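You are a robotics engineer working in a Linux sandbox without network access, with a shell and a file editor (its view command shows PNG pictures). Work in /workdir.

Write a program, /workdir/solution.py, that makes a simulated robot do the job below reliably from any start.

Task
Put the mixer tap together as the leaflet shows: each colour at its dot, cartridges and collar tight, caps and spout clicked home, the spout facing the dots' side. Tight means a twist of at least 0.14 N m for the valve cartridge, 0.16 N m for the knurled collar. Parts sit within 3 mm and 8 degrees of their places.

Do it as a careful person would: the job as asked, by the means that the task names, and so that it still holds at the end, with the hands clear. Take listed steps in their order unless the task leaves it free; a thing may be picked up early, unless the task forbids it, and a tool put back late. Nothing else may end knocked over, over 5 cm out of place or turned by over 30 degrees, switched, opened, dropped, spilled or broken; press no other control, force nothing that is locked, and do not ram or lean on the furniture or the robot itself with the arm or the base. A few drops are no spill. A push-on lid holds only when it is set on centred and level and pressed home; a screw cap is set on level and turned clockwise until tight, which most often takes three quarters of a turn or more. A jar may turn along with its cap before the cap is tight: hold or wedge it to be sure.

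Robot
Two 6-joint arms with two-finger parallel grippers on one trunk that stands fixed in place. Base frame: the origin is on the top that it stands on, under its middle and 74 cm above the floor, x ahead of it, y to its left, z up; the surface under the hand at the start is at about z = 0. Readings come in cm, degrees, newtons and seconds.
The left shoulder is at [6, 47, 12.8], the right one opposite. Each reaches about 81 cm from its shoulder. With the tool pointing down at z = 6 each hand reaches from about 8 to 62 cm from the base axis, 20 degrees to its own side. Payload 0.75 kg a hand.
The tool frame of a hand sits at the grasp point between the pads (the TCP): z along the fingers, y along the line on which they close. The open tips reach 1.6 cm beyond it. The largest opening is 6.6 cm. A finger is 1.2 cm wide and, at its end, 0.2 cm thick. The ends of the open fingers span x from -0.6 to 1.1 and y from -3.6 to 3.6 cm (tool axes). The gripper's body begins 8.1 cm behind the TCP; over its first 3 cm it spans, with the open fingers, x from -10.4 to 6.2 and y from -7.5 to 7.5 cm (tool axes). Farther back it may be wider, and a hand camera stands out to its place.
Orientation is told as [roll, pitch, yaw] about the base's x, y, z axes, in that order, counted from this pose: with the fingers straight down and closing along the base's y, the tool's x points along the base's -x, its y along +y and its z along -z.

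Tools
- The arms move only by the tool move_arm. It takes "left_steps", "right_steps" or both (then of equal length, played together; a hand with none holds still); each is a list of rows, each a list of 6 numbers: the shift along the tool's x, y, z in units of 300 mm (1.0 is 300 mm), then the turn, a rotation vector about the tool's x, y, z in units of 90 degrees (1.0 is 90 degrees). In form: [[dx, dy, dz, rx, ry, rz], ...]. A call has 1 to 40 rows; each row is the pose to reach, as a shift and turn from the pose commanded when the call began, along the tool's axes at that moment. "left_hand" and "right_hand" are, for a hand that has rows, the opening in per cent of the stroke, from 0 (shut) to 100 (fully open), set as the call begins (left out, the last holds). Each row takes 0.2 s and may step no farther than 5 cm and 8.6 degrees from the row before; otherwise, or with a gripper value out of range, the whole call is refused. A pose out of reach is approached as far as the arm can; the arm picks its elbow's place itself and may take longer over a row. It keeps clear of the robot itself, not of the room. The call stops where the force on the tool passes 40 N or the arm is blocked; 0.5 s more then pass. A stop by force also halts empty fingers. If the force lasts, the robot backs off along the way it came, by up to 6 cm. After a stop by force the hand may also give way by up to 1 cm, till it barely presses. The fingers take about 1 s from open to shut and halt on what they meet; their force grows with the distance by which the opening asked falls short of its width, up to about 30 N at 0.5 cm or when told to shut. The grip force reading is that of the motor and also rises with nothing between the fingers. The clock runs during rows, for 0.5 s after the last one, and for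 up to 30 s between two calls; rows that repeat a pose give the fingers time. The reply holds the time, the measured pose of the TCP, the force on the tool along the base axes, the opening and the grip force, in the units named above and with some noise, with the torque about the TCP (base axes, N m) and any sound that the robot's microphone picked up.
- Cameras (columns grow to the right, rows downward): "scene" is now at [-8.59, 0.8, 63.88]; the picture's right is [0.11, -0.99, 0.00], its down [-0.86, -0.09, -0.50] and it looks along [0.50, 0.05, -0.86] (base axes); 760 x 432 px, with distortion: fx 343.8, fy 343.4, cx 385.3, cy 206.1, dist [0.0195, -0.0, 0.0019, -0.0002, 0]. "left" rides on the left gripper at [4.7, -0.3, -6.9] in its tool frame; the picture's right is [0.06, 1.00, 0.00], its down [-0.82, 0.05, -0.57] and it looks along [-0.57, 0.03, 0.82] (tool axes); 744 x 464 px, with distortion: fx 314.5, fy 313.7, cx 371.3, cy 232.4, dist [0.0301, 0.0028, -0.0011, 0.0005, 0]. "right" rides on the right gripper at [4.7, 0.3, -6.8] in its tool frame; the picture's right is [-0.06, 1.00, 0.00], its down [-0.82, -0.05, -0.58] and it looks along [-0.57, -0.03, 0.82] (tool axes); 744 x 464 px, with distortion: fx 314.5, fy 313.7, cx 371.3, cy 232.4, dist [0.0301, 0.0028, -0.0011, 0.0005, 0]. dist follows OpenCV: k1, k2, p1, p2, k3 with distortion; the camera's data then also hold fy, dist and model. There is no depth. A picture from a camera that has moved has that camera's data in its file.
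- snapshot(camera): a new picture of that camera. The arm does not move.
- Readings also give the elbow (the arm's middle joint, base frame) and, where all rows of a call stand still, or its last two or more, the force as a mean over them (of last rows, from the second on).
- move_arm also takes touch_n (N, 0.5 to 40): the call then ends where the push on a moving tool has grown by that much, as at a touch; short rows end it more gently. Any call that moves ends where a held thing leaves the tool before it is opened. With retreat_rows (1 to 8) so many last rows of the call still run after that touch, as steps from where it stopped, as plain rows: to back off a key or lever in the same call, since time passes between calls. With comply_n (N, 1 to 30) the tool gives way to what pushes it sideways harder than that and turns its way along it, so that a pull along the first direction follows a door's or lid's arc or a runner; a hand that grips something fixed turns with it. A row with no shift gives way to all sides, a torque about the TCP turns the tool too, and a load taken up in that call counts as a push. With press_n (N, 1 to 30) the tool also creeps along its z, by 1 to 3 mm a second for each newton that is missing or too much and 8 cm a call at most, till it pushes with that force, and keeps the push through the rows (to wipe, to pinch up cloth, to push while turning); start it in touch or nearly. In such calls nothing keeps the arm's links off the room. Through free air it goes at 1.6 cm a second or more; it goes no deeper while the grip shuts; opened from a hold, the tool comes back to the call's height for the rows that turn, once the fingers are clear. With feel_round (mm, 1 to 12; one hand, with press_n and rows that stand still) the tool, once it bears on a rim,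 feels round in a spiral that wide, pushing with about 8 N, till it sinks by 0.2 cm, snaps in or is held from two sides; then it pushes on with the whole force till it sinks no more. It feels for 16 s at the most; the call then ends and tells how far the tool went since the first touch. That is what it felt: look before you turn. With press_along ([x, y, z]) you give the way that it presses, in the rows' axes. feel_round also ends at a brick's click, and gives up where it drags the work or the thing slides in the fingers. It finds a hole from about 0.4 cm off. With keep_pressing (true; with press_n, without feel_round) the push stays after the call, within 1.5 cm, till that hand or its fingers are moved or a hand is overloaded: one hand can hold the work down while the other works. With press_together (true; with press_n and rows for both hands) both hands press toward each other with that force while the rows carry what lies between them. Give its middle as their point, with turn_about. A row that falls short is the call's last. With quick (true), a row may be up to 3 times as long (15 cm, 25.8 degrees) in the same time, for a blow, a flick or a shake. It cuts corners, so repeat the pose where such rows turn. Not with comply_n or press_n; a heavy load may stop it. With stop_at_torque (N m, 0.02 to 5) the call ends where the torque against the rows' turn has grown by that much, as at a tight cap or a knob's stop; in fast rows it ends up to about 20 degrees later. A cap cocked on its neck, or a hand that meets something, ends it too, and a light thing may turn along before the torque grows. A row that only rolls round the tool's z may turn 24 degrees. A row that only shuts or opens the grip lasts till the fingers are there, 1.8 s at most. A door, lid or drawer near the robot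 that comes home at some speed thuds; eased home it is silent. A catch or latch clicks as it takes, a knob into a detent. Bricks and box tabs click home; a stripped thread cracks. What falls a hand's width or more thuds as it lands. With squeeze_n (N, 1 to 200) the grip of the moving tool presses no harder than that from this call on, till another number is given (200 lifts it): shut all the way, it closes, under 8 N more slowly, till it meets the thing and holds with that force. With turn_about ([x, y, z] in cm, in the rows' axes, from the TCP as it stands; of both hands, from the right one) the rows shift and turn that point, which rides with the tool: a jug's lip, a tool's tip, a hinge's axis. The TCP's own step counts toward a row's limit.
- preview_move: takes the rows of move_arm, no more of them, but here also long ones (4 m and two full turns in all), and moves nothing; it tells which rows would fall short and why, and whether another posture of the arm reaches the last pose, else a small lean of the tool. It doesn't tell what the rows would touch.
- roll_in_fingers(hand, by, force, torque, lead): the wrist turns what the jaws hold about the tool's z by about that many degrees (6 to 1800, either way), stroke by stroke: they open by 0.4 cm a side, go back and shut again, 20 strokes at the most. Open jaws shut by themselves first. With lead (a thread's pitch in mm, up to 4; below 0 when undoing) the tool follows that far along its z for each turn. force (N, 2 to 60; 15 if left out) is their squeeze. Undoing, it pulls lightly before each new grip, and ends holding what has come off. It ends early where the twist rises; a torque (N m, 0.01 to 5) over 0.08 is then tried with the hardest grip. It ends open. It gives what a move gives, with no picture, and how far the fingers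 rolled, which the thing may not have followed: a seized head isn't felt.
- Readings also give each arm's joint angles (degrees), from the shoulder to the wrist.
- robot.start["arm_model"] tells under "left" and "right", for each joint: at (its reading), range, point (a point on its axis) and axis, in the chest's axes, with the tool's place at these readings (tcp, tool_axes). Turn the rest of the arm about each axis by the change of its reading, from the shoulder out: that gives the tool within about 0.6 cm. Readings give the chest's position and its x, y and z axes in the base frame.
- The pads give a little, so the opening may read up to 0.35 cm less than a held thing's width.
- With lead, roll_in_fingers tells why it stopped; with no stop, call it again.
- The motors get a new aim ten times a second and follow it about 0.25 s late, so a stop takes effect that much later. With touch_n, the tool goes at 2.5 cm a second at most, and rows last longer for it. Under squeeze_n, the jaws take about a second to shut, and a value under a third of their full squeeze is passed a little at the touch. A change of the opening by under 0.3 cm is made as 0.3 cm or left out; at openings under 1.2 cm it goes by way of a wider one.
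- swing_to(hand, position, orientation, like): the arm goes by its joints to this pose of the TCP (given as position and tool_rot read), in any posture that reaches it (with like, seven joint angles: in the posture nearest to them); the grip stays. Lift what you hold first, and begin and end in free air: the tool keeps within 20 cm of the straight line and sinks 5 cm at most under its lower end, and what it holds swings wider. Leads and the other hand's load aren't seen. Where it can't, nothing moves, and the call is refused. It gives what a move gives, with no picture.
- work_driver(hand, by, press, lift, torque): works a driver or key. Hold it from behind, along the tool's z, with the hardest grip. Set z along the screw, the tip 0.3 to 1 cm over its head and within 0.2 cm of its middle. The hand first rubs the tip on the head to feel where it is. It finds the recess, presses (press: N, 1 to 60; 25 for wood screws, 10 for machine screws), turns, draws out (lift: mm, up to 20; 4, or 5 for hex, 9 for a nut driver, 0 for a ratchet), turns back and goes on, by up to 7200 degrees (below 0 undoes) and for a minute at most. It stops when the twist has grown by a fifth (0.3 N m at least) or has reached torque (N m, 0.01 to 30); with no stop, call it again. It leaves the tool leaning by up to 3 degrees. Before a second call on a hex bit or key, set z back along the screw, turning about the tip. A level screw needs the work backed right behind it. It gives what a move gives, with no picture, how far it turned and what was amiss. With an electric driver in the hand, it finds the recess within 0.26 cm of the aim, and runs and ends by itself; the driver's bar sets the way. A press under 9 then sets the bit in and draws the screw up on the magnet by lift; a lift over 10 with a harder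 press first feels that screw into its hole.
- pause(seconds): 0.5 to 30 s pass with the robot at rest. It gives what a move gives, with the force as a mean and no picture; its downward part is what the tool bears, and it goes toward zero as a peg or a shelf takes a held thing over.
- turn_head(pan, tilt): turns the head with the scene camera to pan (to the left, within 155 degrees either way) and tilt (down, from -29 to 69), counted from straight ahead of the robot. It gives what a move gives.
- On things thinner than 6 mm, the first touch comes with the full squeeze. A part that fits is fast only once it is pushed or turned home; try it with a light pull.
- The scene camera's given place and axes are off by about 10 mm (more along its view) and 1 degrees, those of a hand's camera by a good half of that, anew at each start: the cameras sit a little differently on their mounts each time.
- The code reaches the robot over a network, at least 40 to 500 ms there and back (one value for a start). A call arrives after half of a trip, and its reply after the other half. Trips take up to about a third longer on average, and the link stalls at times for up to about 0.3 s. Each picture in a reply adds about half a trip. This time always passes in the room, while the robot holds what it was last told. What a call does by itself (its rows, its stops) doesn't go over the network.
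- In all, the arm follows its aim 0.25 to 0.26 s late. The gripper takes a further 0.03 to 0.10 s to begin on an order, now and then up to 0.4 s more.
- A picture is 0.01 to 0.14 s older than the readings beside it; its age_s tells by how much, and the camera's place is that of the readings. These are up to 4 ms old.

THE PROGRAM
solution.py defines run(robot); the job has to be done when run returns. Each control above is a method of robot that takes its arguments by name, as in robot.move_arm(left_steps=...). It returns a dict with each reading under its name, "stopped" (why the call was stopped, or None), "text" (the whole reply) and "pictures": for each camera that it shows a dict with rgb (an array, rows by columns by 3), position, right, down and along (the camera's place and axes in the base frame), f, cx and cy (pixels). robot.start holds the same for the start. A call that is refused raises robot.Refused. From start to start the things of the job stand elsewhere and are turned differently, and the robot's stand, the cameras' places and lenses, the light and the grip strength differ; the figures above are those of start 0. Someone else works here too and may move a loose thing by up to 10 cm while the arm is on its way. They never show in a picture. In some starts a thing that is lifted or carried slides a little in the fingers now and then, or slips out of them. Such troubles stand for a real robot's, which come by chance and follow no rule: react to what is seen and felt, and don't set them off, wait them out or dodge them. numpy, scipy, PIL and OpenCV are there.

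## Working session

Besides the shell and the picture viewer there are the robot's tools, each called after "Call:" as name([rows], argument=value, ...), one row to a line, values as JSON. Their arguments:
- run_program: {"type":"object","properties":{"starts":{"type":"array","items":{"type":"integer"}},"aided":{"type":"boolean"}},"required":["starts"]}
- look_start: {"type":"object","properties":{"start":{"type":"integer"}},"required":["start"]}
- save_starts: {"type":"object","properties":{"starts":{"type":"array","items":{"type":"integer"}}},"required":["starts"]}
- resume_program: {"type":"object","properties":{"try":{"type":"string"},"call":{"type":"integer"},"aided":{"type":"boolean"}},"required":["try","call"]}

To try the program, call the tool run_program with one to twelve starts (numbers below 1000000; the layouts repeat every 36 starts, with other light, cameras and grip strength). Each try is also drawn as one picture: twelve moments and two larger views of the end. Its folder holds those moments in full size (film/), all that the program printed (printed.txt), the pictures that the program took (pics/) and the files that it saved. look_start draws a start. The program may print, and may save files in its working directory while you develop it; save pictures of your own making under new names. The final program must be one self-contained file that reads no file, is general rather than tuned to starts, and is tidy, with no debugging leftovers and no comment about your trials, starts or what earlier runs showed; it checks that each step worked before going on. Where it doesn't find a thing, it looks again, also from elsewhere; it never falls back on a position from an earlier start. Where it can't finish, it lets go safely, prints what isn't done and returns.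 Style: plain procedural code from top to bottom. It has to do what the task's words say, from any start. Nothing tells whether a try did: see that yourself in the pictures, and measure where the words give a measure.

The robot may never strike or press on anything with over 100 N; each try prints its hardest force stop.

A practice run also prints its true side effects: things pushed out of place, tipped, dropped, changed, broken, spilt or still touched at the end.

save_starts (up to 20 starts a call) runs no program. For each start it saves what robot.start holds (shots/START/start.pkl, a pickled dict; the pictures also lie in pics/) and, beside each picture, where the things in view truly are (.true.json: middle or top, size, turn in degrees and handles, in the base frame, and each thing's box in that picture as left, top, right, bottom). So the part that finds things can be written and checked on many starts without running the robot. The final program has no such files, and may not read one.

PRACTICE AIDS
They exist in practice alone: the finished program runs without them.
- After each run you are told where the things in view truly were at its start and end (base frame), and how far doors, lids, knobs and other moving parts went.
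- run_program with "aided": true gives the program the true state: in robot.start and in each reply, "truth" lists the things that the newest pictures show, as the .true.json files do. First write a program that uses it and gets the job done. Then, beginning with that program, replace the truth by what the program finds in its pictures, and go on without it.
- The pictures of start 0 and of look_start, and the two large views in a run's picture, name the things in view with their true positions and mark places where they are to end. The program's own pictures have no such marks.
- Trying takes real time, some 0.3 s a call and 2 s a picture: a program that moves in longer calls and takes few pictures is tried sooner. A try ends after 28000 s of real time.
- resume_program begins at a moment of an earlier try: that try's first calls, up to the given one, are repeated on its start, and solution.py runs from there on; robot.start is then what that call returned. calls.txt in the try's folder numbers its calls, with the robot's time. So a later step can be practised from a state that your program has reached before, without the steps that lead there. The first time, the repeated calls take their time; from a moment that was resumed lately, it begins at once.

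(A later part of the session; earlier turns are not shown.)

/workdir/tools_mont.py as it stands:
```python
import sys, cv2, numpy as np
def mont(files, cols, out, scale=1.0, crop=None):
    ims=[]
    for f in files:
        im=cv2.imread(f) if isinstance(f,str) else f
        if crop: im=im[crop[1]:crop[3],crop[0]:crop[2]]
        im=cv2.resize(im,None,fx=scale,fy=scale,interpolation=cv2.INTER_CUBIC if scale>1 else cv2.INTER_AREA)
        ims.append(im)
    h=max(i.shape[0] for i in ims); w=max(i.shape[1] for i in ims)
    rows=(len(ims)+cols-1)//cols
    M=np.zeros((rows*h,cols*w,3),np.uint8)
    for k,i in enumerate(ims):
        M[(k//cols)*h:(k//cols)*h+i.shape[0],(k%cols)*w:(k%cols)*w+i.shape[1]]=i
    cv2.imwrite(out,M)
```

View /workdir/tmp/m.png

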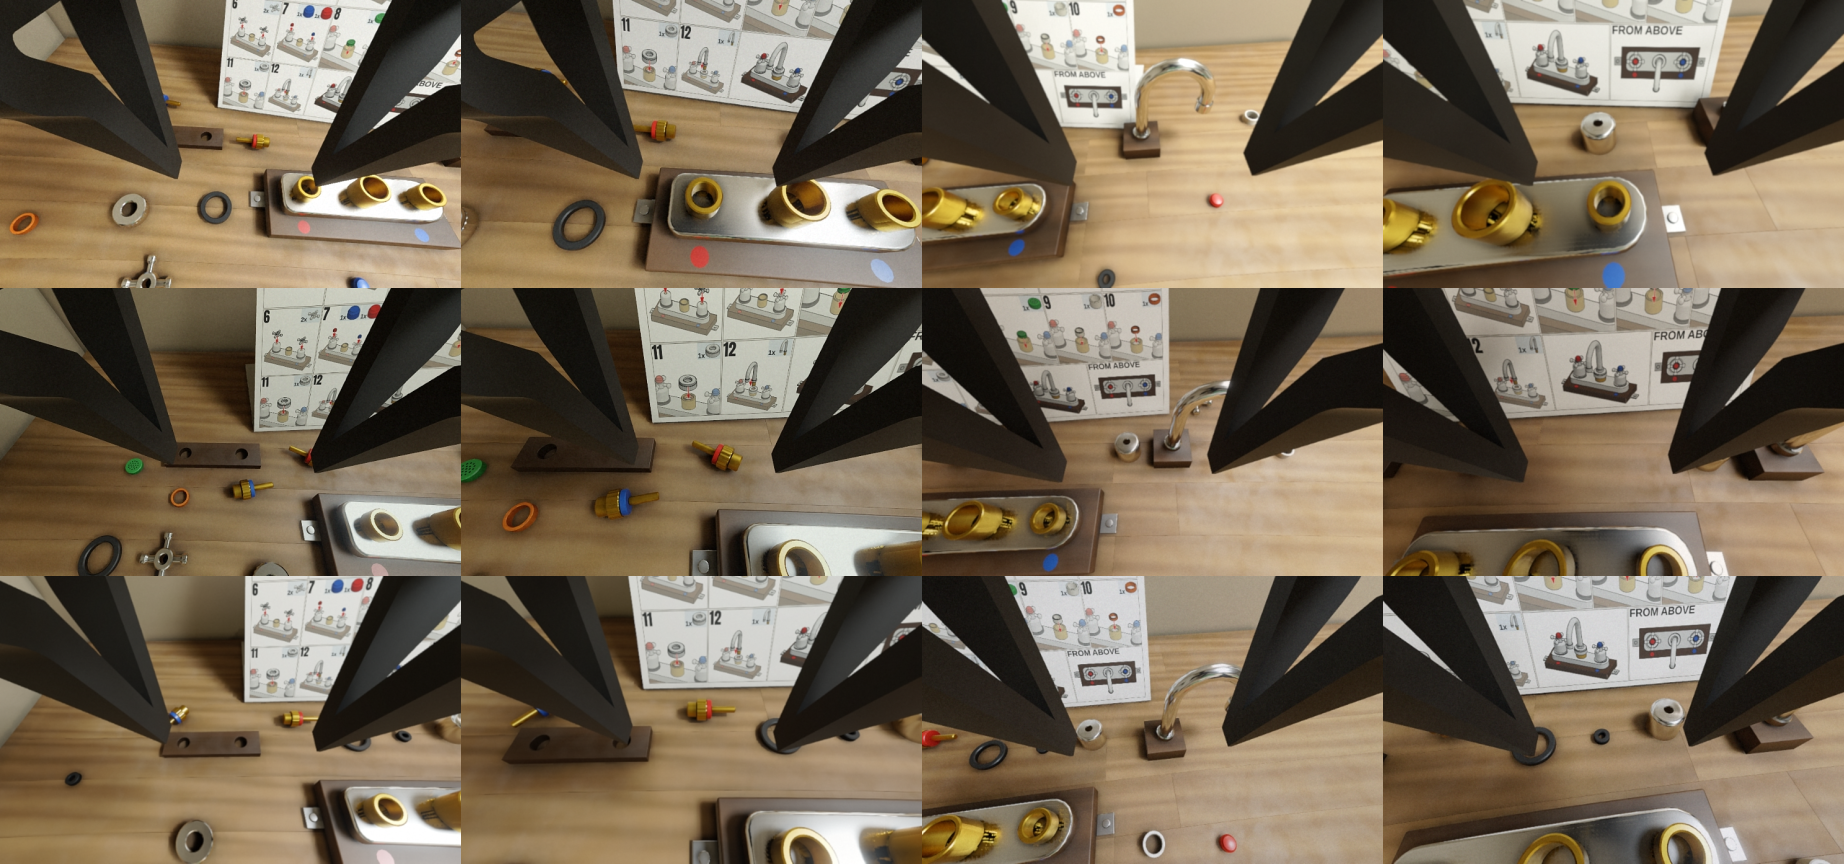

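```bash
cd /workdir; cat > ba.py <<'E'
import pickle,sys,numpy as np,cv2
from scipy.spatial.transform import Rotation as Rot
from scipy.optimize import least_squares
from scipy.sparse import lil_matrix
np.set_printoptions(precision=2,suppress=True,linewidth=200)
def Kof(p): return np.array([[p['f'],0,p['cx']],[0,p['fy'],p['cy']],[0,0,1]])
def und(p,uv): return cv2.undistortPoints(np.array(uv,float).reshape(-1,1,2),Kof(p),np.array(p['dist'],float)).reshape(-1,2)
def camR(p):
    M=np.array([p['right'],p['down'],p['along']]).T; U,_,V=np.linalg.svd(M); return U@V
def main(run):
    D=pickle.load(open(run+'/log.pkl','rb')); L=[l for l in D['log'] if l['cam']!='scene' and l['tag'] in('p','back')]
    sift=cv2.SIFT_create(4000,contrastThreshold=0.008,edgeThreshold=8,enable_precise_upscale=True)
    F=[]
    mask={}
    for h in ('left','right'):
        m=np.percentile([l['pic']['rgb'].max(2) for l in L if l['cam']==h],70,axis=0)<75
        mask[h]=(cv2.dilate(m.astype(np.uint8),np.ones((17,17)))==0).astype(np.uint8)
    for l in L:
        g=cv2.cvtColor(l['pic']['rgb'],cv2.COLOR_RGB2GRAY)
        k,d=sift.detectAndCompute(g,mask[l['cam']]); d=np.sqrt(d/d.sum(1,keepdims=True))
        F.append((und(l['pic'],[x.pt for x in k]),d))
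    R=[camR(l['pic']) for l in L]; C=[np.array(l['pic']['position']) for l in L]
    par={}
    def find(a):
        while par.setdefault(a,a)!=a: a=par[a]
        return a
    for i in range(len(L)):
        for j in range(i):
            S=F[i][1]@F[j][1].T; b=S.argmax(1); s=np.partition(S,-2,1)[:,-2:]
            d=np.sqrt(np.maximum(2-2*s,1e-9)); ok=(d[:,1]<0.72*d[:,0])&(S.argmax(0)[b]==np.arange(len(b)))
            a=np.nonzero(ok)[0]; b=b[a]
            if len(a)<15: continue
            ra=np.c_[F[i][0][a],np.ones(len(a))]@R[i].T; rb=np.c_[F[j][0][b],np.ones(len(a))]@R[j].T
            def hit(c,r):
                t0=np.where(r[:,2]<-.01,-c[2]/r[:,2],1e3); n=np.array([.78,0,-.62]); t1=(np.array([60,0,13.3])-c)@n/(r@n); t1[t1<0]=1e3
                t=np.minimum(t0,t1); return c+r*t[:,None],t
            pa,ta=hit(C[i],ra); pb,tb=hit(C[j],rb); ok=np.linalg.norm(pa-pb,axis=1)<.12*(ta+tb)
            a,b=a[ok],b[ok]
            if len(a)<15: continue
            E,m=cv2.findEssentialMat(F[i][0][a],F[j][0][b],np.eye(3),cv2.RANSAC,.999,1/314)
            if m is None or m.sum()<15: continue
            for x,y in zip(a[m[:,0]>0],b[m[:,0]>0]): par[find((i,x))]=find((j,y))
    tr={}
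    for k in list(par): tr.setdefault(find(k),[]).append(k)
    tr=[t for t in tr.values() if len(t)>=4 and len({x[0] for x in t})==len(t) and np.ptp([C[x[0]] for x in t],axis=0).max()>4]
    # landmarks: coloured parts
    from lm import landmarks
    LM=[(i,p,uv) for i,l in enumerate(L) for p,uv in landmarks(l,D['start']['truth'],mask[l['cam']])]
    print('tracks',len(tr),'landmark obs',len(LM))
    X=[]
    for t in tr:
        A=np.zeros((3,3));b=np.zeros(3)
        for i,k in t:
            r=R[i]@np.r_[F[i][0][k],1]; r/=np.linalg.norm(r); M=np.eye(3)-np.outer(r,r); A+=M;b+=M@C[i]
        i,k=t[0]; p,_=hit(C[i],(R[i]@np.r_[F[i][0][k],1])[None]); X.append(p[0])
    X=np.array(X); ci=np.array([i for t in tr for i,k in t]); pi=np.array([n for n,t in enumerate(tr) for _ in t]); uv=np.array([F[i][0][k] for t in tr for i,k in t])
    nfree=len(X); X=np.r_[X,[p for _,p,_ in LM]]; ci=np.r_[ci,[i for i,_,_ in LM]]; pi=np.r_[pi,nfree+np.arange(len(LM))]; uv=np.r_[uv,[und(L[i]['pic'],[u])[0] for i,_,u in LM]]
    R=np.array(R);C=np.array(C);R_=R.copy();C_=C.copy();n=len(L)
    for it in range(40):
        sc=max(20*.75**it,.5)
        P=np.einsum('nji,nj->ni',R[ci],X[pi]-C[ci]); P[:,2]=np.maximum(P[:,2],3); r=(P[:,:2]/P[:,2:]-uv)*314
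        e=np.linalg.norm(r,axis=1); w=1/(1+(e/np.where(pi>=nfree,max(sc,1.5),sc))**2)
        Jp=np.zeros((len(P),2,3)); Jp[:,0,0]=Jp[:,1,1]=314/P[:,2]; Jp[:,:,2]=-314*P[:,:2]/P[:,2:]**2
        JX=Jp@R[ci].transpose(0,2,1); d=X[pi]-C[ci]
        Jc=np.concatenate([-JX,np.cross(JX,d[:,None,:])],2)
        U=np.zeros((n,6,6));np.add.at(U,ci,w[:,None,None]*Jc.transpose(0,2,1)@Jc)
        gc=np.zeros((n,6));np.add.at(gc,ci,np.einsum('n,nij,ni->nj',w,Jc,r))
        pw=np.r_[[1/4]*3,[1/.1**2]*3]
        U+=np.diag(pw); gc+=pw*np.c_[C-C_,Rot.from_matrix(R@R_.transpose(0,2,1)).as_rotvec()]
        V=np.zeros((len(X),3,3));np.add.at(V,pi,w[:,None,None]*JX.transpose(0,2,1)@JX); V+=np.eye(3)*.05; V[nfree:]+=np.eye(3)*1e9
        gp=np.zeros((len(X),3));np.add.at(gp,pi,np.einsum('n,nij,ni->nj',w,JX,r))
        W=np.zeros((len(X),n,6,3)); W[pi,ci]=w[:,None,None]*Jc.transpose(0,2,1)@JX; W=W.reshape(len(X),6*n,3)
        Vi=np.linalg.inv(V); Y=W@Vi
        S=-Y.transpose(1,0,2).reshape(6*n,-1)@W.transpose(1,0,2).reshape(6*n,-1).T
        for i in range(n): S[6*i:6*i+6,6*i:6*i+6]+=U[i]
        dc=-np.linalg.solve(S,gc.ravel()-np.einsum('pij,pj->i',Y,gp))
        X=X-np.einsum('pij,pj->pi',Vi,gp+np.einsum('pij,i->pj',W,dc)); dc=dc.reshape(n,6)
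        C=C+dc[:,:3]; R=Rot.from_rotvec(dc[:,3:]).as_matrix()@R
    print('median px',np.median(e),'lm',np.median(e[pi>=nfree]))
    cov=np.linalg.inv(S)*.16
    for i,l in enumerate(L):
        l['true']=(C[i],R[i]); l['cov']=cov[6*i:6*i+6,6*i:6*i+6]; l['n']=int(((ci==i)&(e<1)).sum())
    t=X[:nfree]; t=t[abs(t[:,2])<.5]; print('table z',np.median(t[:,2]),len(t))
    D['log']=[l for l in D['log']]; D['X']=X
    pickle.dump(D,open(run+'/ba.pkl','wb'))
if __name__=='__main__': main(sys.argv[1])
E
cat > lm.py <<'E'
import numpy as np,cv2
from ba import *
def proj(p,X,pose=None):
    C,R=pose or (np.array(p['position']),camR(p)); P=(np.atleast_2d(X)-C)@R
    return cv2.projectPoints(P,np.zeros(3),np.zeros(3),Kof(p),np.array(p['dist'],float))[0][:,0],P[:,2]
def landmarks(l,truth,mask):
    p=l['pic']; hsv=cv2.cvtColor(p['rgb'],cv2.COLOR_RGB2HSV); H,S,V=[hsv[...,k].astype(int) for k in range(3)]; out=[]
    g=cv2.GaussianBlur(p['rgb'].max(2),(0,0),1).astype(float); bg=cv2.medianBlur(p['rgb'].max(2),61)
    for t in truth:
        n=t['name']; c=np.array(t['centre'],float)
        if n=='flow strainer': m=(H>40)&(H<85)&(S>60)
        elif n=='index cap': m=((H>95)&(H<130)&(S>50))|(((H<6)|(H>172))&(S>90)); c[2]=.55
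        elif n=='spout seal': m=(H<14)&(H>5)&(S>190)&(V>90)
        elif n in('seat seal','base ring'): m=(S<70)&(g<.6*bg)
        else: continue
        uv,z=proj(p,c); 
        if z[0]<3: continue
        uv=uv[0]; r=t['size'][0]/2*314/np.linalg.norm(c-p['position'])
        cs,_=cv2.findContours(cv2.morphologyEx(m.astype(np.uint8),cv2.MORPH_CLOSE,np.ones((3,3))),cv2.RETR_EXTERNAL,cv2.CHAIN_APPROX_NONE)
        best=None
        for k in cs:
            if len(k)<15: continue
            k=cv2.convexHull(k); M=cv2.moments(k); u=np.array([M['m10'],M['m01']])/max(M['m00'],1)
            x,y,w,h=cv2.boundingRect(k)
            if x<3 or y<3 or x+w>740 or y+h>460 or mask[y:y+h,x:x+w].min()==0: continue
            a=np.linspace(0,6.28,40); ring=np.c_[np.cos(a),np.sin(a),0*a]*t['size'][0]/2*.97
            q,_=proj(p,np.r_[c+ring+[0,0,.35],c+ring-[0,0,.35]]); q=cv2.convexHull(q.astype(np.float32)); M2=cv2.moments(q)
            if M2['m00']<=0 or not .7<M['m00']/M2['m00']<1.35 or np.linalg.norm(u-uv)>50: continue
            u=u-(np.array([M2['m10'],M2['m01']])/M2['m00']-uv)
            if best is None or np.linalg.norm(u-uv)<np.linalg.norm(best-uv): best=u
        if best is not None: out.append((c,best))
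    return out
E
cat > show_ba.py <<'E'
from ba import *
D=pickle.load(open(sys.argv[1]+'/ba.pkl','rb'))
for l in D['log']:
    if 'true' not in l: continue
    h=l['cam']; C,R=l['true']; R_=camR(l['pic'])
    print(h[0],l['n'],np.array(l['rd'][h+'_joint angles'])[[0,1,3,4,5,6]].round(0),'dC',C-l['pic']['position'],'dR',Rot.from_matrix(R@R_.T).as_rotvec(degrees=True),'sd %.2f'%np.sqrt(np.trace(l['cov'][:3,:3])))
E
for s in 0 1 7; do time python3 ba.py runs/006_start$s; done; python3 show_ba.py runs/006_start0
```

```text
tracks 1516 landmark obs 86
median px 0.2850427132299919 lm 0.41685351355454975
table z -0.0007087711179389422 308
tracks 1294 landmark obs 73
median px 0.2903120583041757 lm 0.4384650597622273
table z 0.1721448641717922 198
tracks 1359 landmark obs 98
median px 0.3002853785111399 lm 0.33974639905097137
table z -0.005850511808845497 263
l 212 [54.  9. 84.  0. 88. 54.] dC [-0.23  1.33  0.64] dR [-2.32  1.27 -1.28] sd 0.06
l 163 [54.  9. 83.  0. 87. 14.] dC [0.41 1.2  0.49] dR [-2.66  1.52 -1.3 ] sd 0.06
l 70 [ 54.   9.  83.   0.  88. -26.] dC [0.68 0.71 0.28] dR [-2.86  1.68 -1.23] sd 0.07
l 113 [54.  9. 83.  0. 88. 84.] dC [-0.68  1.04  0.67] dR [-1.96  1.19 -1.14] sd 0.08
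l 113 [ 47.  18.  73.  15. 102.  49.] dC [-0.09  1.35  0.71] dR [-3.21  0.91 -1.08] sd 0.06
l 160 [ 62.   4.  94. -18.  75.  66.] dC [-0.43  1.3   0.4 ] dR [-1.24  1.48 -1.  ] sd 0.06
l 116 [52. 20. 79. -0. 81. 52.] dC [-0.17  1.3   0.61] dR [-2.33  1.05 -1.  ] sd 0.07
l 107 [52. 20. 79.  0. 81.  7.] dC [0.51 1.12 0.51] dR [-2.65  1.46 -0.98] sd 0.05
l 13 [ 52.  20.  79.   0.  81. -38.] dC [0.72 0.55 0.32] dR [-2.8   1.62 -0.92] sd 0.12
l 7 [ 52.  20.  79.   0.  81. -78.] dC [0.23 0.09 0.67] dR [-2.65  0.83 -0.84] sd 0.22
l 63 [52. 20. 79.  0. 81. 97.] dC [-0.74  0.97  0.81] dR [-2.    1.28 -1.  ] sd 0.06
l 23 [ 45.  33.  62.  18. 103.  46.] dC [-0.1   1.28  0.75] dR [-3.26  0.56 -0.77] sd 0.07
l 148 [ 67.  10.  99. -26.  64.  76.] dC [-0.38  1.31  0.49] dR [-0.87  1.78 -0.45] sd 0.07
l 72 [ 63.  -6. 127. -33.  18.  40.] dC [0.53 1.3  0.38] dR [-1.14  0.58  0.4 ] sd 0.16
l 133 [58. 34. 58.  0. 89. 58.] dC [-0.03  1.35  0.74] dR [-2.17  1.41 -1.36] sd 0.05
l 80 [58. 34. 57. -0. 90. 14.] dC [0.7  1.18 0.61] dR [-2.52  1.84 -1.46] sd 0.07
l 92 [67. 26. 71. -0. 84. 66.] dC [-0.    1.35  0.89] dR [-1.95  1.89 -1.16] sd 0.09
l 213 [67. 26. 56. -0. 99. 66.] dC [-0.07  1.45  0.81] dR [-1.91  1.72 -1.8 ] sd 0.06
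l 77 [ 66.   9. 100.  -0.  71.  66.] dC [-0.19  1.17  0.68] dR [-1.88  1.56 -0.54] sd 0.05
l 61 [ 58.  -7. 120.   0.  68.  27.] dC [0.1  0.99 0.47] dR [-2.36  1.42 -0.34] sd 0.07
l 161 [ 58. -11. 105.   0.  87.  27.] dC [0.07 1.17 0.43] dR [-2.47  1.48 -1.21] sd 0.08
l 56 [ 47. -21. 128.   0.  73.  -3.] dC [0.2  0.7  0.26] dR [-2.75  1.18 -0.45] sd 0.09
l 46 [ 32.  -5. 113.   0.  72. -48.] dC [0.53 0.58 0.12] dR [-3.19  0.76 -0.5 ] sd 0.08
l 59 [ 32.  -7.  97.   0.  91. -48.] dC [0.63 0.67 0.2 ] dR [-3.28  0.94 -1.36] sd 0.09
l 18 [ 22.   6.  92.   0.  83. -77.] dC [0.61 0.44 0.1 ] dR [-3.27  0.77 -0.81] sd 0.15
l 18 [22.  6. 91.  0. 83. 22.] dC [0.84 0.43 1.45] dR [-0.62  2.45 -0.88] sd 0.26
l 167 [39.  2. 98.  0. 81. -0.] dC [0.26 1.12 0.38] dR [-2.95  0.89 -0.9 ] sd 0.06
l 225 [54.  9. 84. -0. 87. 54.] dC [-0.23  1.29  0.63] dR [-2.28  1.27 -1.22] sd 0.05
l 218 [54.  9. 84. -0. 87. 54.] dC [-0.22  1.31  0.62] dR [-2.29  1.26 -1.23] sd 0.05
l 208 [54. 10. 83. -0. 88. 54.] dC [-0.25  1.32  0.6 ] dR [-2.32  1.22 -1.25] sd 0.05
l 219 [54. 10. 83. -0. 88. 54.] dC [-0.23  1.34  0.65] dR [-2.36  1.27 -1.23] sd 0.05
l 230 [54.  9. 84. -0. 87. 54.] dC [-0.22  1.3   0.63] dR [-2.28  1.28 -1.23] sd 0.05
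l 235 [54.  9. 82. -0. 88. 54.] dC [-0.27  1.28  0.63] dR [-2.25  1.22 -1.27] sd 0.05
l 203 [54. 10. 84. -0. 87. 54.] dC [-0.24  1.28  0.65] dR [-2.31  1.25 -1.21] sd 0.05
r 377 [58. 19. 69.  0. 91. 58.] dC [ 0.99  0.54 -1.5 ] dR [ 0.17  0.15 -0.76] sd 0.05
r 332 [58. 20. 68. -0. 92. 18.] dC [ 0.55  1.02 -1.52] dR [ 0.02  0.11 -0.72] sd 0.05
r 172 [ 58.  20.  68.  -0.  92. -21.] dC [-0.11  1.12 -1.52] dR [-0.17  0.   -0.71] sd 0.05
r 213 [58. 20. 68. -0. 92. 88.] dC [ 1.05  0.07 -1.55] dR [ 0.24 -0.03 -0.85] sd 0.07
r 160 [ 52.  29.  56.  16. 107.  55.] dC [ 0.33  0.53 -1.78] dR [-0.14  0.05 -0.81] sd 0.06
r 275 [ 66.  14.  80. -18.  79.  69.] dC [ 1.52  0.48 -1.16] dR [ 0.43  0.07 -0.61] sd 0.05
r 201 [56. 30. 63. -0. 87. 56.] dC [ 0.99  0.55 -1.6 ] dR [ 0.17  0.04 -0.73] sd 0.04
r 208 [56. 31. 62. -0. 88. 11.] dC [ 0.44  1.07 -1.57] dR [-0.1   0.07 -0.75] sd 0.04
r 72 [ 56.  31.  62.  -0.  87. -34.] dC [-0.26  1.08 -1.55] dR [-0.24 -0.07 -0.66] sd 0.06
r 23 [ 56.  31.  62.  -0.  87. -74.] dC [-0.87  0.69 -1.66] dR [-0.07 -0.37 -0.76] sd 0.15
r 108 [ 56.  31.  62.   0.  87. 101.] dC [ 0.83 -0.22 -1.7 ] dR [ 0.26 -0.47 -0.71] sd 0.05
r 30 [ 49.  46.  39.  20. 111.  54.] dC [-0.06  0.59 -1.97] dR [-0.31 -0.63 -0.79] sd 0.08
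r 288 [ 70.  20.  84. -25.  69.  77.] dC [ 1.61  0.57 -1.16] dR [ 0.45 -0.17 -0.63] sd 0.05
r 128 [ 68.   4. 116. -37.  22.  48.] dC [ 0.95  1.77 -0.43] dR [ 0.31  0.36 -0.25] sd 0.07
r 226 [ 62.  56.  16.  -0. 108.  61.] dC [ 0.99  0.54 -1.56] dR [ 0.22  0.09 -0.76] sd 0.05
r 161 [ 62.  56.  15.  -0. 109.  17.] dC [ 0.48  1.08 -1.57] dR [ 0.02  0.12 -0.73] sd 0.07
r 138 [ 63.  54.  21.  -0. 106.  25.] dC [ 0.47  1.03 -1.63] dR [-0.06 -0.04 -0.81] sd 0.07
r 337 [ 68.  50.  15.  -0. 115.  60.] dC [ 0.85  0.62 -1.66] dR [ 0.18 -0.08 -0.75] sd 0.05
r 114 [69. 18. 86.  0. 76. 69.] dC [ 1.02  0.47 -1.46] dR [ 0.28  0.28 -0.68] sd 0.07
r 62 [ 63.   1. 109.   0.  69.  33.] dC [ 0.61  0.9  -1.77] dR [ 0.09 -0.19 -0.64] sd 0.11
r 274 [63. -3. 95.  0. 88. 33.] dC [ 0.64  0.89 -1.66] dR [ 0.06 -0.08 -0.68] sd 0.08
r 55 [ 56. -14. 121.   0.  72.   6.] dC [ 0.36  1.04 -1.69] dR [-0.05 -0.17 -0.64] sd 0.09
r 119 [ 40.  -2. 101.   1.  81. -40.] dC [-0.07  1.13 -1.56] dR [-0.29 -0.08 -0.65] sd 0.06
r 179 [ 40.  -2.  81.   1. 100. -40.] dC [-0.08  1.11 -1.53] dR [-0.24 -0.05 -0.69] sd 0.07
r 73 [ 30.  10.  78.   1.  92. -70.] dC [-0.45  1.   -1.5 ] dR [-0.38 -0.21 -0.71] sd 0.06
r 4 [30. 10. 78.  1. 92. 29.] dC [-0.35  0.23 -1.55] dR [-0.15 -2.31 -0.74] sd 0.53
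r 320 [46.  8. 82.  1. 91.  6.] dC [ 0.54  1.01 -1.54] dR [-0.08  0.03 -0.73] sd 0.05
r 387 [58. 18. 70.  0. 92. 58.] dC [ 1.    0.55 -1.52] dR [ 0.19  0.13 -0.74] sd 0.05
r 387 [58. 19. 69.  0. 92. 59.] dC [ 1.    0.51 -1.53] dR [ 0.18  0.11 -0.76] sd 0.05
r 376 [58. 18. 70.  0. 92. 58.] dC [ 0.98  0.55 -1.53] dR [ 0.18  0.09 -0.75] sd 0.05
r 403 [58. 19. 69.  0. 92. 58.] dC [ 0.97  0.53 -1.56] dR [ 0.18  0.11 -0.74] sd 0.05
r 372 [58. 18. 70.  0. 92. 59.] dC [ 1.01  0.54 -1.52] dR [ 0.19  0.1  -0.74] sd 0.05
r 381 [58. 18. 68.  0. 92. 59.] dC [ 0.99  0.55 -1.55] dR [ 0.17  0.1  -0.77] sd 0.05
r 380 [58. 18. 70.  0. 92. 59.] dC [ 1.    0.53 -1.54] dR [ 0.18  0.12 -0.75] sd 0.05
real	0m54.069s
user	1m35.493s
sys	0m1.684s

real	0m51.465s
user	1m31.058s
sys	0m1.602s

real	0m49.428s
user	1m27.114s
sys	0m1.755s
```

```bash
cd /workdir; cat > kin.py <<'E'
from ba import *
J=[0,1,3,4,5,6]
def chain(am,q,extra=None):
    # returns tool pose in chest axes + joint points/axes
    Rm=np.eye(3); t=np.zeros(3); pts=[];axs=[]
    for k,j in enumerate(J):
        a=np.array(am['axis'][j]); a=a/np.linalg.norm(a); p=np.array(am['point'][j])
        pts.append(Rm@p+t); axs.append(Rm@a)
        r=Rot.from_rotvec(a*np.radians(q[k]-am['at'][j])).as_matrix()
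        t=t+Rm@(p-r@p); Rm=Rm@r
    return Rm@np.array(am['tcp'])+t+[0,0,12.8],Rm@np.array(am['tool_axes']).T,np.array(pts)+[0,0,12.8],np.array(axs)
if __name__=='__main__':
  for run in sys.argv[1:]:
    D=pickle.load(open(run+'/ba.pkl','rb'))
    for h in('left','right'):
        L=[l for l in D['log'] if l['cam']==h and 'true' in l and l['n']>40]; am=D['start']['arm_model'][h]
        A={};Y=[];fkerr=[]
        for l in L:
            q=np.array(l['rd'][h+'_joint angles'])[J]; p,Rt,pts,axs=chain(am,q)
            fkerr.append(p-l['rd'][h+'_position'])
            C,R=l['true']; C_=np.array(l['pic']['position']); R_=camR(l['pic'])
            Y.append(np.r_[C-C_,Rot.from_matrix(R@R_.T).as_rotvec(degrees=True)])
            tw=lambda a,pt: np.r_[np.cross(a,C_-pt)*np.pi/180,a]
            def add(n,v): A.setdefault(n,[]).append(v)
            for k in range(3): add('mt%d'%k,np.r_[Rt[:,k],0,0,0]); add('mr%d'%k,np.r_[0,0,0,Rt[:,k]])
            for k in range(3): add('bt%d'%k,np.eye(6)[k]); add('br%d'%k,tw(np.eye(3)[k],pts[0]))
            for k in range(5): add('off%d'%k,tw(axs[k],pts[k]))
            ms=[((pts[1]+pts[2])/2,.8),((pts[2]+pts[4])/2,.8),(pts[4]+(p-pts[4])*.4,.9)]
            for k,i0 in((1,0),(2,1),(3,2),(4,2)):
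                tau=sum(np.cross(c-pts[k],[0,0,-9.81*m])@axs[k]/100 for c,m in ms[i0:]); add('g%d'%k,tw(axs[k],pts[k])*tau)
            for k in range(6): add('s%d'%k,tw(axs[k],pts[k])*np.radians(q[k]-[50,15,80,0,85,20][k]))
            for k in range(3): add('tr%d'%k,tw(np.eye(3)[k],p))
            for k in range(3):
                for j in range(3): add('p%d%d'%(k,j),tw(np.eye(3)[k],p)*(p[j]-[30,15*(h=='left')*2-15,15][j])/30)
        Y=np.array(Y); W=np.r_[[1/.04]*3,[1/.08]*3]
        print(run,h,len(L),'fk err',np.abs(fkerr).max(0))
        for sets in (['m'],['m','off'],['m','off','g'],['m','off','b'],['m','off','g','b'],['m','off','g','s'],['m','off','g','b','s'],['m','tr','bt'],['m','tr','bt','p'],['m','off','g','tr']):
            names=[n for n in A if any(n.startswith(s) for s in sets)]
            M=np.stack([np.array(A[n]) for n in names],2)
            x=np.linalg.lstsq(np.r_[(M*W[:,None]).reshape(-1,len(names)),np.eye(len(names))/2],np.r_[(Y*W).ravel(),np.zeros(len(names))],rcond=None)[0]
            r=Y-M@x; print('  ',sets,r.std(0),' '.join('%s=%.2f'%z for z in zip(names,x)) if sets in(['m','off','g'],['m','off','g','b']) else '')
E
python3 kin.py runs/006_start0 runs/006_start1 runs/006_start7
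```

```text
runs/006_start0 left 29 fk err [0.05 0.04 0.06]
   ['m'] [0.23 0.11 0.17 1.03 0.88 0.66] 
   ['m', 'off'] [0.04 0.06 0.07 0.05 0.08 0.06] 
   ['m', 'off', 'g'] [0.04 0.06 0.06 0.06 0.09 0.06] mt0=0.17 mr0=0.17 mt1=1.03 mr1=-0.53 mt2=-0.19 mr2=2.44 off0=-1.06 off1=-1.19 off2=0.14 off3=2.70 off4=-0.51 g1=0.03 g2=0.18 g3=0.80 g4=-0.23
   ['m', 'off', 'b'] [0.03 0.04 0.04 0.04 0.08 0.06] 
   ['m', 'off', 'g', 'b'] [0.03 0.04 0.04 0.04 0.08 0.06] mt0=0.12 mr0=0.09 mt1=0.99 mr1=-0.58 mt2=-0.22 mr2=2.42 bt0=-0.29 br0=0.02 bt1=0.24 br1=0.30 bt2=0.01 br2=0.53 off0=-0.53 off1=-0.61 off2=-0.03 off3=2.56 off4=-0.42 g1=-0.01 g2=0.05 g3=0.38 g4=0.07
   ['m', 'off', 'g', 's'] [0.03 0.04 0.05 0.07 0.07 0.07] 
   ['m', 'off', 'g', 'b', 's'] [0.03 0.04 0.04 0.04 0.07 0.06] 
   ['m', 'tr', 'bt'] [0.14 0.13 0.11 0.18 0.32 0.33] 
   ['m', 'tr', 'bt', 'p'] [0.11 0.12 0.1  0.06 0.16 0.15] 
   ['m', 'off', 'g', 'tr'] [0.04 0.06 0.06 0.05 0.09 0.06] 
runs/006_start0 right 31 fk err [0.05 0.07 0.06]
   ['m'] [0.09 0.05 0.07 0.11 0.14 0.06] 
   ['m', 'off'] [0.05 0.04 0.08 0.04 0.12 0.04] 
   ['m', 'off', 'g'] [0.05 0.04 0.07 0.05 0.13 0.05] mt0=-0.94 mr0=-0.09 mt1=0.39 mr1=0.28 mt2=1.57 mr2=0.81 off0=0.08 off1=0.27 off2=0.52 off3=-0.16 off4=-0.11 g1=-0.01 g2=-0.21 g3=-0.60 g4=0.02
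   ['m', 'off', 'b'] [0.04 0.02 0.07 0.04 0.12 0.04] 
   ['m', 'off', 'g', 'b'] [0.04 0.02 0.06 0.04 0.12 0.04] mt0=-0.89 mr0=-0.13 mt1=0.36 mr1=0.28 mt2=1.64 mr2=0.84 bt0=0.14 br0=0.01 bt1=0.18 br1=-0.02 bt2=-0.05 br2=0.06 off0=0.06 off1=-0.27 off2=0.70 off3=-0.18 off4=-0.03 g1=0.01 g2=-0.17 g3=-0.39 g4=0.08
   ['m', 'off', 'g', 's'] [0.04 0.03 0.06 0.05 0.12 0.04] 
   ['m', 'off', 'g', 'b', 's'] [0.04 0.02 0.06 0.04 0.12 0.04] 
   ['m', 'tr', 'bt'] [0.04 0.03 0.07 0.05 0.12 0.05] 
   ['m', 'tr', 'bt', 'p'] [0.04 0.03 0.06 0.03 0.11 0.04] 
   ['m', 'off', 'g', 'tr'] [0.04 0.03 0.07 0.04 0.13 0.05] 
runs/006_start1 left 28 fk err [0.06 0.04 0.06]
   ['m'] [0.11 0.06 0.06 0.32 0.19 0.16] 
   ['m', 'off'] [0.05 0.04 0.07 0.13 0.1  0.06] 
   ['m', 'off', 'g'] [0.05 0.04 0.07 0.1  0.1  0.07] mt0=-0.05 mr0=0.01 mt1=0.73 mr1=0.04 mt2=0.06 mr2=1.92 off0=0.23 off1=-0.49 off2=0.65 off3=-0.69 off4=-0.04 g1=0.01 g2=-0.04 g3=-0.63 g4=0.65
   ['m', 'off', 'b'] [0.04 0.03 0.05 0.05 0.06 0.06] 
   ['m', 'off', 'g', 'b'] [0.04 0.03 0.05 0.05 0.06 0.06] mt0=-0.08 mr0=0.07 mt1=0.74 mr1=0.21 mt2=-0.05 mr2=1.95 bt0=0.27 br0=-0.55 bt1=-0.03 br1=-1.01 bt2=-0.24 br2=-0.12 off0=0.12 off1=0.21 off2=0.37 off3=-0.33 off4=0.02 g1=0.02 g2=0.07 g3=-0.01 g4=-0.05
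   ['m', 'off', 'g', 's'] [0.05 0.04 0.06 0.11 0.1  0.06] 
   ['m', 'off', 'g', 'b', 's'] [0.04 0.03 0.04 0.05 0.07 0.05] 
   ['m', 'tr', 'bt'] [0.05 0.04 0.08 0.06 0.13 0.07] 
   ['m', 'tr', 'bt', 'p'] [0.05 0.03 0.07 0.06 0.07 0.07] 
   ['m', 'off', 'g', 'tr'] [0.04 0.03 0.06 0.06 0.08 0.07] 
runs/006_start1 right 33 fk err [0.04 0.06 0.07]
   ['m'] [0.39 0.19 0.19 1.86 0.67 0.97] 
   ['m', 'off'] [0.06 0.07 0.1  0.12 0.11 0.09] 
   ['m', 'off', 'g'] [0.06 0.06 0.1  0.1  0.11 0.1 ] mt0=-0.44 mr0=0.49 mt1=-1.03 mr1=-0.85 mt2=0.05 mr2=-4.33 off0=-1.49 off1=-0.04 off2=1.87 off3=3.31 off4=1.84 g1=0.01 g2=-0.47 g3=-0.11 g4=1.11
   ['m', 'off', 'b'] [0.04 0.03 0.04 0.06 0.1  0.05] 
   ['m', 'off', 'g', 'b'] [0.04 0.03 0.04 0.06 0.1  0.06] mt0=-0.45 mr0=0.38 mt1=-0.96 mr1=-0.77 mt2=0.14 mr2=-4.13 bt0=0.49 br0=-0.32 bt1=-0.28 br1=-0.72 bt2=0.14 br2=-0.64 off0=-0.64 off1=0.08 off2=0.84 off3=3.97 off4=1.71 g1=-0.01 g2=-0.14 g3=0.08 g4=0.29
   ['m', 'off', 'g', 's'] [0.06 0.05 0.1  0.1  0.11 0.1 ] 
   ['m', 'off', 'g', 'b', 's'] [0.04 0.03 0.04 0.05 0.09 0.05] 
   ['m', 'tr', 'bt'] [0.28 0.2  0.24 0.61 0.27 0.72] 
   ['m', 'tr', 'bt', 'p'] [0.26 0.22 0.25 0.16 0.19 0.53] 
   ['m', 'off', 'g', 'tr'] [0.07 0.06 0.09 0.06 0.1  0.06] 
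runs/006_start7 left 31 fk err [0.07 0.05 0.07]
   ['m'] [0.09 0.21 0.1  0.24 0.66 0.18] 
   ['m', 'off'] [0.07 0.09 0.1  0.17 0.11 0.1 ] 
   ['m', 'off', 'g'] [0.07 0.1  0.07 0.13 0.12 0.07] mt0=0.02 mr0=-0.26 mt1=0.77 mr1=-0.38 mt2=0.44 mr2=3.77 off0=-0.39 off1=1.13 off2=-0.26 off3=-0.53 off4=1.03 g1=-0.05 g2=-0.08 g3=0.06 g4=-1.51
   ['m', 'off', 'b'] [0.04 0.03 0.06 0.05 0.09 0.05] 
   ['m', 'off', 'g', 'b'] [0.04 0.03 0.05 0.05 0.09 0.04] mt0=0.12 mr0=-0.29 mt1=0.68 mr1=-0.53 mt2=0.73 mr2=3.14 bt0=0.50 br0=0.27 bt1=-0.07 br1=0.66 bt2=0.29 br2=-0.11 off0=0.11 off1=-0.47 off2=0.44 off3=-0.79 off4=0.91 g1=0.00 g2=-0.03 g3=-0.20 g4=-0.12
   ['m', 'off', 'g', 's'] [0.08 0.08 0.07 0.13 0.11 0.09] 
   ['m', 'off', 'g', 'b', 's'] [0.03 0.03 0.05 0.05 0.09 0.04] 
   ['m', 'tr', 'bt'] [0.06 0.04 0.09 0.06 0.19 0.12] 
   ['m', 'tr', 'bt', 'p'] [0.07 0.04 0.09 0.06 0.14 0.08] 
   ['m', 'off', 'g', 'tr'] [0.06 0.07 0.07 0.07 0.1  0.04] 
runs/006_start7 right 31 fk err [0.07 0.05 0.09]
   ['m'] [0.21 0.27 0.11 0.32 0.5  0.14] 
   ['m', 'off'] [0.12 0.12 0.11 0.21 0.19 0.15] 
   ['m', 'off', 'g'] [0.12 0.11 0.1  0.14 0.19 0.14] mt0=-0.28 mr0=-0.11 mt1=0.04 mr1=0.14 mt2=0.57 mr2=2.77 off0=-0.74 off1=0.52 off2=0.76 off3=0.08 off4=0.81 g1=-0.04 g2=-0.21 g3=0.50 g4=-2.52
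   ['m', 'off', 'b'] [0.07 0.06 0.09 0.06 0.17 0.08] 
   ['m', 'off', 'g', 'b'] [0.06 0.05 0.09 0.06 0.18 0.08] mt0=-0.25 mr0=-0.02 mt1=0.26 mr1=-0.02 mt2=0.85 mr2=3.78 bt0=0.60 br0=-0.09 bt1=-0.26 br1=0.84 bt2=0.05 br2=0.15 off0=0.15 off1=-0.74 off2=1.32 off3=-0.43 off4=1.10 g1=0.01 g2=-0.31 g3=-0.15 g4=0.03
   ['m', 'off', 'g', 's'] [0.13 0.11 0.1  0.14 0.16 0.14] 
   ['m', 'off', 'g', 'b', 's'] [0.06 0.05 0.08 0.06 0.17 0.08] 
   ['m', 'tr', 'bt'] [0.09 0.07 0.1  0.06 0.21 0.16] 
   ['m', 'tr', 'bt', 'p'] [0.09 0.07 0.1  0.06 0.18 0.13] 
   ['m', 'off', 'g', 'tr'] [0.1  0.09 0.1  0.07 0.19 0.07] 
```

```bash
cd /workdir
cat > geo.py <<'E'
from ba import *
def Rz(a): c,s=np.cos(a),np.sin(a); return np.array([[c,-s,0],[s,c,0],[0,0,1]])
def Ry(a): c,s=np.cos(a),np.sin(a); return np.array([[c,0,s],[0,1,0],[-s,0,c]])
def T(R=np.eye(3),p=(0,0,0)): M=np.eye(4);M[:3,:3]=R;M[:3,3]=p;return M
def TW(v): return T(Rot.from_rotvec(np.radians(v[3:])).as_matrix(),v[:3])
SG={'left':-1,'right':1}
def fk(h,q):
    s=SG[h]; q=np.radians(q); A=Rz(s*q[0]); F=A@Ry(q[1]+q[2]); R=F@Rz(s*q[3])@Ry(q[4])@Rz(s*q[5])
    return T(R,[6,-47*s,12.8]+(A@Ry(q[1]+np.radians(11.23)))[:,2]*30.585+F[:,2]*30+R[:,2]*19.97)
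def refine(h,q,Tt):
    f=lambda x:(lambda M:np.r_[(M[:3,3]-Tt[:3,3])/.01,Rot.from_matrix(M[:3,:3]@Tt[:3,:3].T).as_rotvec(degrees=True)/.03,(x-q)/.03])(fk(h,x))
    return least_squares(f,q).x
def rd(l):
    h=l['cam']; q=np.array(l['rd'][h+'_joint angles'])[[0,1,3,4,5,6]]
    Tt=T(Rot.from_euler('xyz',l['rd'][h+'_tool_rot'],degrees=True).as_matrix()@np.diag([-1,1,-1]),l['rd'][h+'_position'])
    return refine(h,q,Tt),Tt,T(camR(l['pic']),l['pic']['position'])
def model(h,x,l):
    if 'q' not in l: l['q'],l['Tt'],l['Tc']=rd(l); l['M']=np.linalg.inv(fk(h,l['q']))@l['Tc']
    S=T(p=[6,-47*SG[h],12.8]); Tt=S@TW(x[:6])@np.linalg.inv(S)@fk(h,l['q']+x[6:12])
    return Tt,Tt@TW(x[12:18])@l['M']
def fit(D):
    out={}
    for h in SG:
        L=[l for l in D['log'] if l['cam']==h and 'true' in l and l['n']>25]
        for l in L: l['W']=np.linalg.cholesky(np.linalg.inv(l['cov']+np.diag([.02**2]*3+[.0005**2]*3))).T
        def f(x):
            r=[x/np.r_[[.5]*3,[.7]*3,1,1,1,3,2,.01,[1]*3,[4]*3]]
            for l in L:
                Tc=model(h,x,l)[1]; r.append(l['W']@np.r_[Tc[:3,3]-l['true'][0],Rot.from_matrix(Tc[:3,:3]@l['true'][1].T).as_rotvec()])
            return np.concatenate(r)
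        s=least_squares(f,np.zeros(18),loss='soft_l1'); out[h]=s.x; print(h,s.x,np.median(abs(s.fun)))
    return out
def pj(pic,Tc,X):
    P=(np.asarray(X,float)-Tc[:3,3])@Tc[:3,:3]; u=P[...,:2]/P[...,2:]; k=pic['dist']; r=(u**2).sum(-1); x,y=u[...,0],u[...,1]; g=1+k[0]*r+k[1]*r*r
    return np.stack([(x*g+2*k[2]*x*y+k[3]*(r+2*x*x))*pic['f']+pic['cx'],(y*g+2*k[3]*x*y+k[2]*(r+2*y*y))*pic['fy']+pic['cy']],-1)
def rect(pic,Tc,o,ex,ey,w,h,ppc,grid=1):
    u,v=np.meshgrid(np.arange(int(w*ppc))/ppc-w/2,np.arange(int(h*ppc))/ppc-h/2)
    m=pj(pic,Tc,np.array(o)+u[...,None]*ex+v[...,None]*ey).astype(np.float32)
    im=cv2.remap(pic['rgb'],m[...,0],m[...,1],cv2.INTER_CUBIC)[:,:,::-1].copy()
    if grid:
        for a in np.arange(-int(w/2/grid),int(w/2/grid)+1)*grid:
            for b in np.arange(-int(h/2/grid),int(h/2/grid)+1)*grid:
                cv2.circle(im,(int(round((a+w/2)*ppc)),int(round((b+h/2)*ppc))),2 if a==0 or b==0 else 1,(255,0,255),-1)
    return im
if __name__=='__main__':
    for s in (0,1,7):
        D=pickle.load(open(f'runs/006_start{s}/ba.pkl','rb')); D['cal']=fit(D)
        for l in D['log']:
            if l['cam']!='scene': l['Ttool'],l['Tcam']=model(l['cam'],D['cal'][l['cam']],l)
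        pickle.dump(D,open(f'runs/006_start{s}/cal.pkl','wb'))
        if s==0:
            E=pickle.load(open('runs/005_start0/log.pkl','rb'))
            for l in E['log']: l['Ttool'],l['Tcam']=model(l['cam'],D['cal'][l['cam']],l)
            pickle.dump(E,open('runs/005_start0/cal.pkl','wb'))
            print(np.std([np.r_[l['M'][:3,3],Rot.from_matrix(l['M'][:3,:3]).as_rotvec(degrees=True)] for l in D['log'] if l['cam']=='left'],axis=0)*10)
E
python3 geo.py; python3 - <<'E'
from geo import *
from tools_mont import *
D=pickle.load(open('runs/006_start0/cal.pkl','rb')); L=D['log']
ims=[]
for z in (2,3.5,5.5):
  for i in (6,10,20):
    l=L[i]; ims.append(rect(l['pic'],l['Tcam'],[34,3,z],[0,-1,0],[-1,0,0],30,14,21))
mont(ims,3,'tmp/m.png')
E
```

```text
left [-0.2   0.29 -0.15 -0.23  0.13  0.29 -0.66 -0.37  0.02  2.56 -0.23 -0.    0.03  0.76 -0.35  0.06 -0.53  2.32] 0.41887257504138853
right [ 0.07  0.12  0.19 -0.13  0.03  0.02  0.03 -0.15  0.04 -0.11 -0.18  0.   -0.87  0.31  1.76 -0.12  0.28  0.78] 0.4326390053652298
[0.45 0.48 0.18 0.44 0.53 0.47]
left [ 0.13  0.   -0.14 -0.33 -0.87 -0.07  0.14  0.25  0.52 -0.36  0.05 -0.   -0.05  0.6  -0.02  0.2   0.15  1.98] 0.5018241115188072
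right [ 0.43 -0.31  0.21 -0.22 -0.86 -0.37 -0.91  0.31  0.17  3.93  1.88 -0.   -0.57 -0.64  0.13  0.39 -0.76 -4.07] 0.5242640942487966
left [ 0.57 -0.09  0.32  0.2   0.54 -0.09  0.18 -0.23  0.24 -0.81  0.92 -0.    0.05  0.47  0.72 -0.24 -0.55  3.09] 0.48110730929807755
right [ 0.65 -0.21  0.19  0.1   0.76  0.09  0.18 -0.34  0.15 -0.4   1.04  0.   -0.2  -0.07  0.85 -0.05 -0.01  3.76] 0.6696557497580329
```

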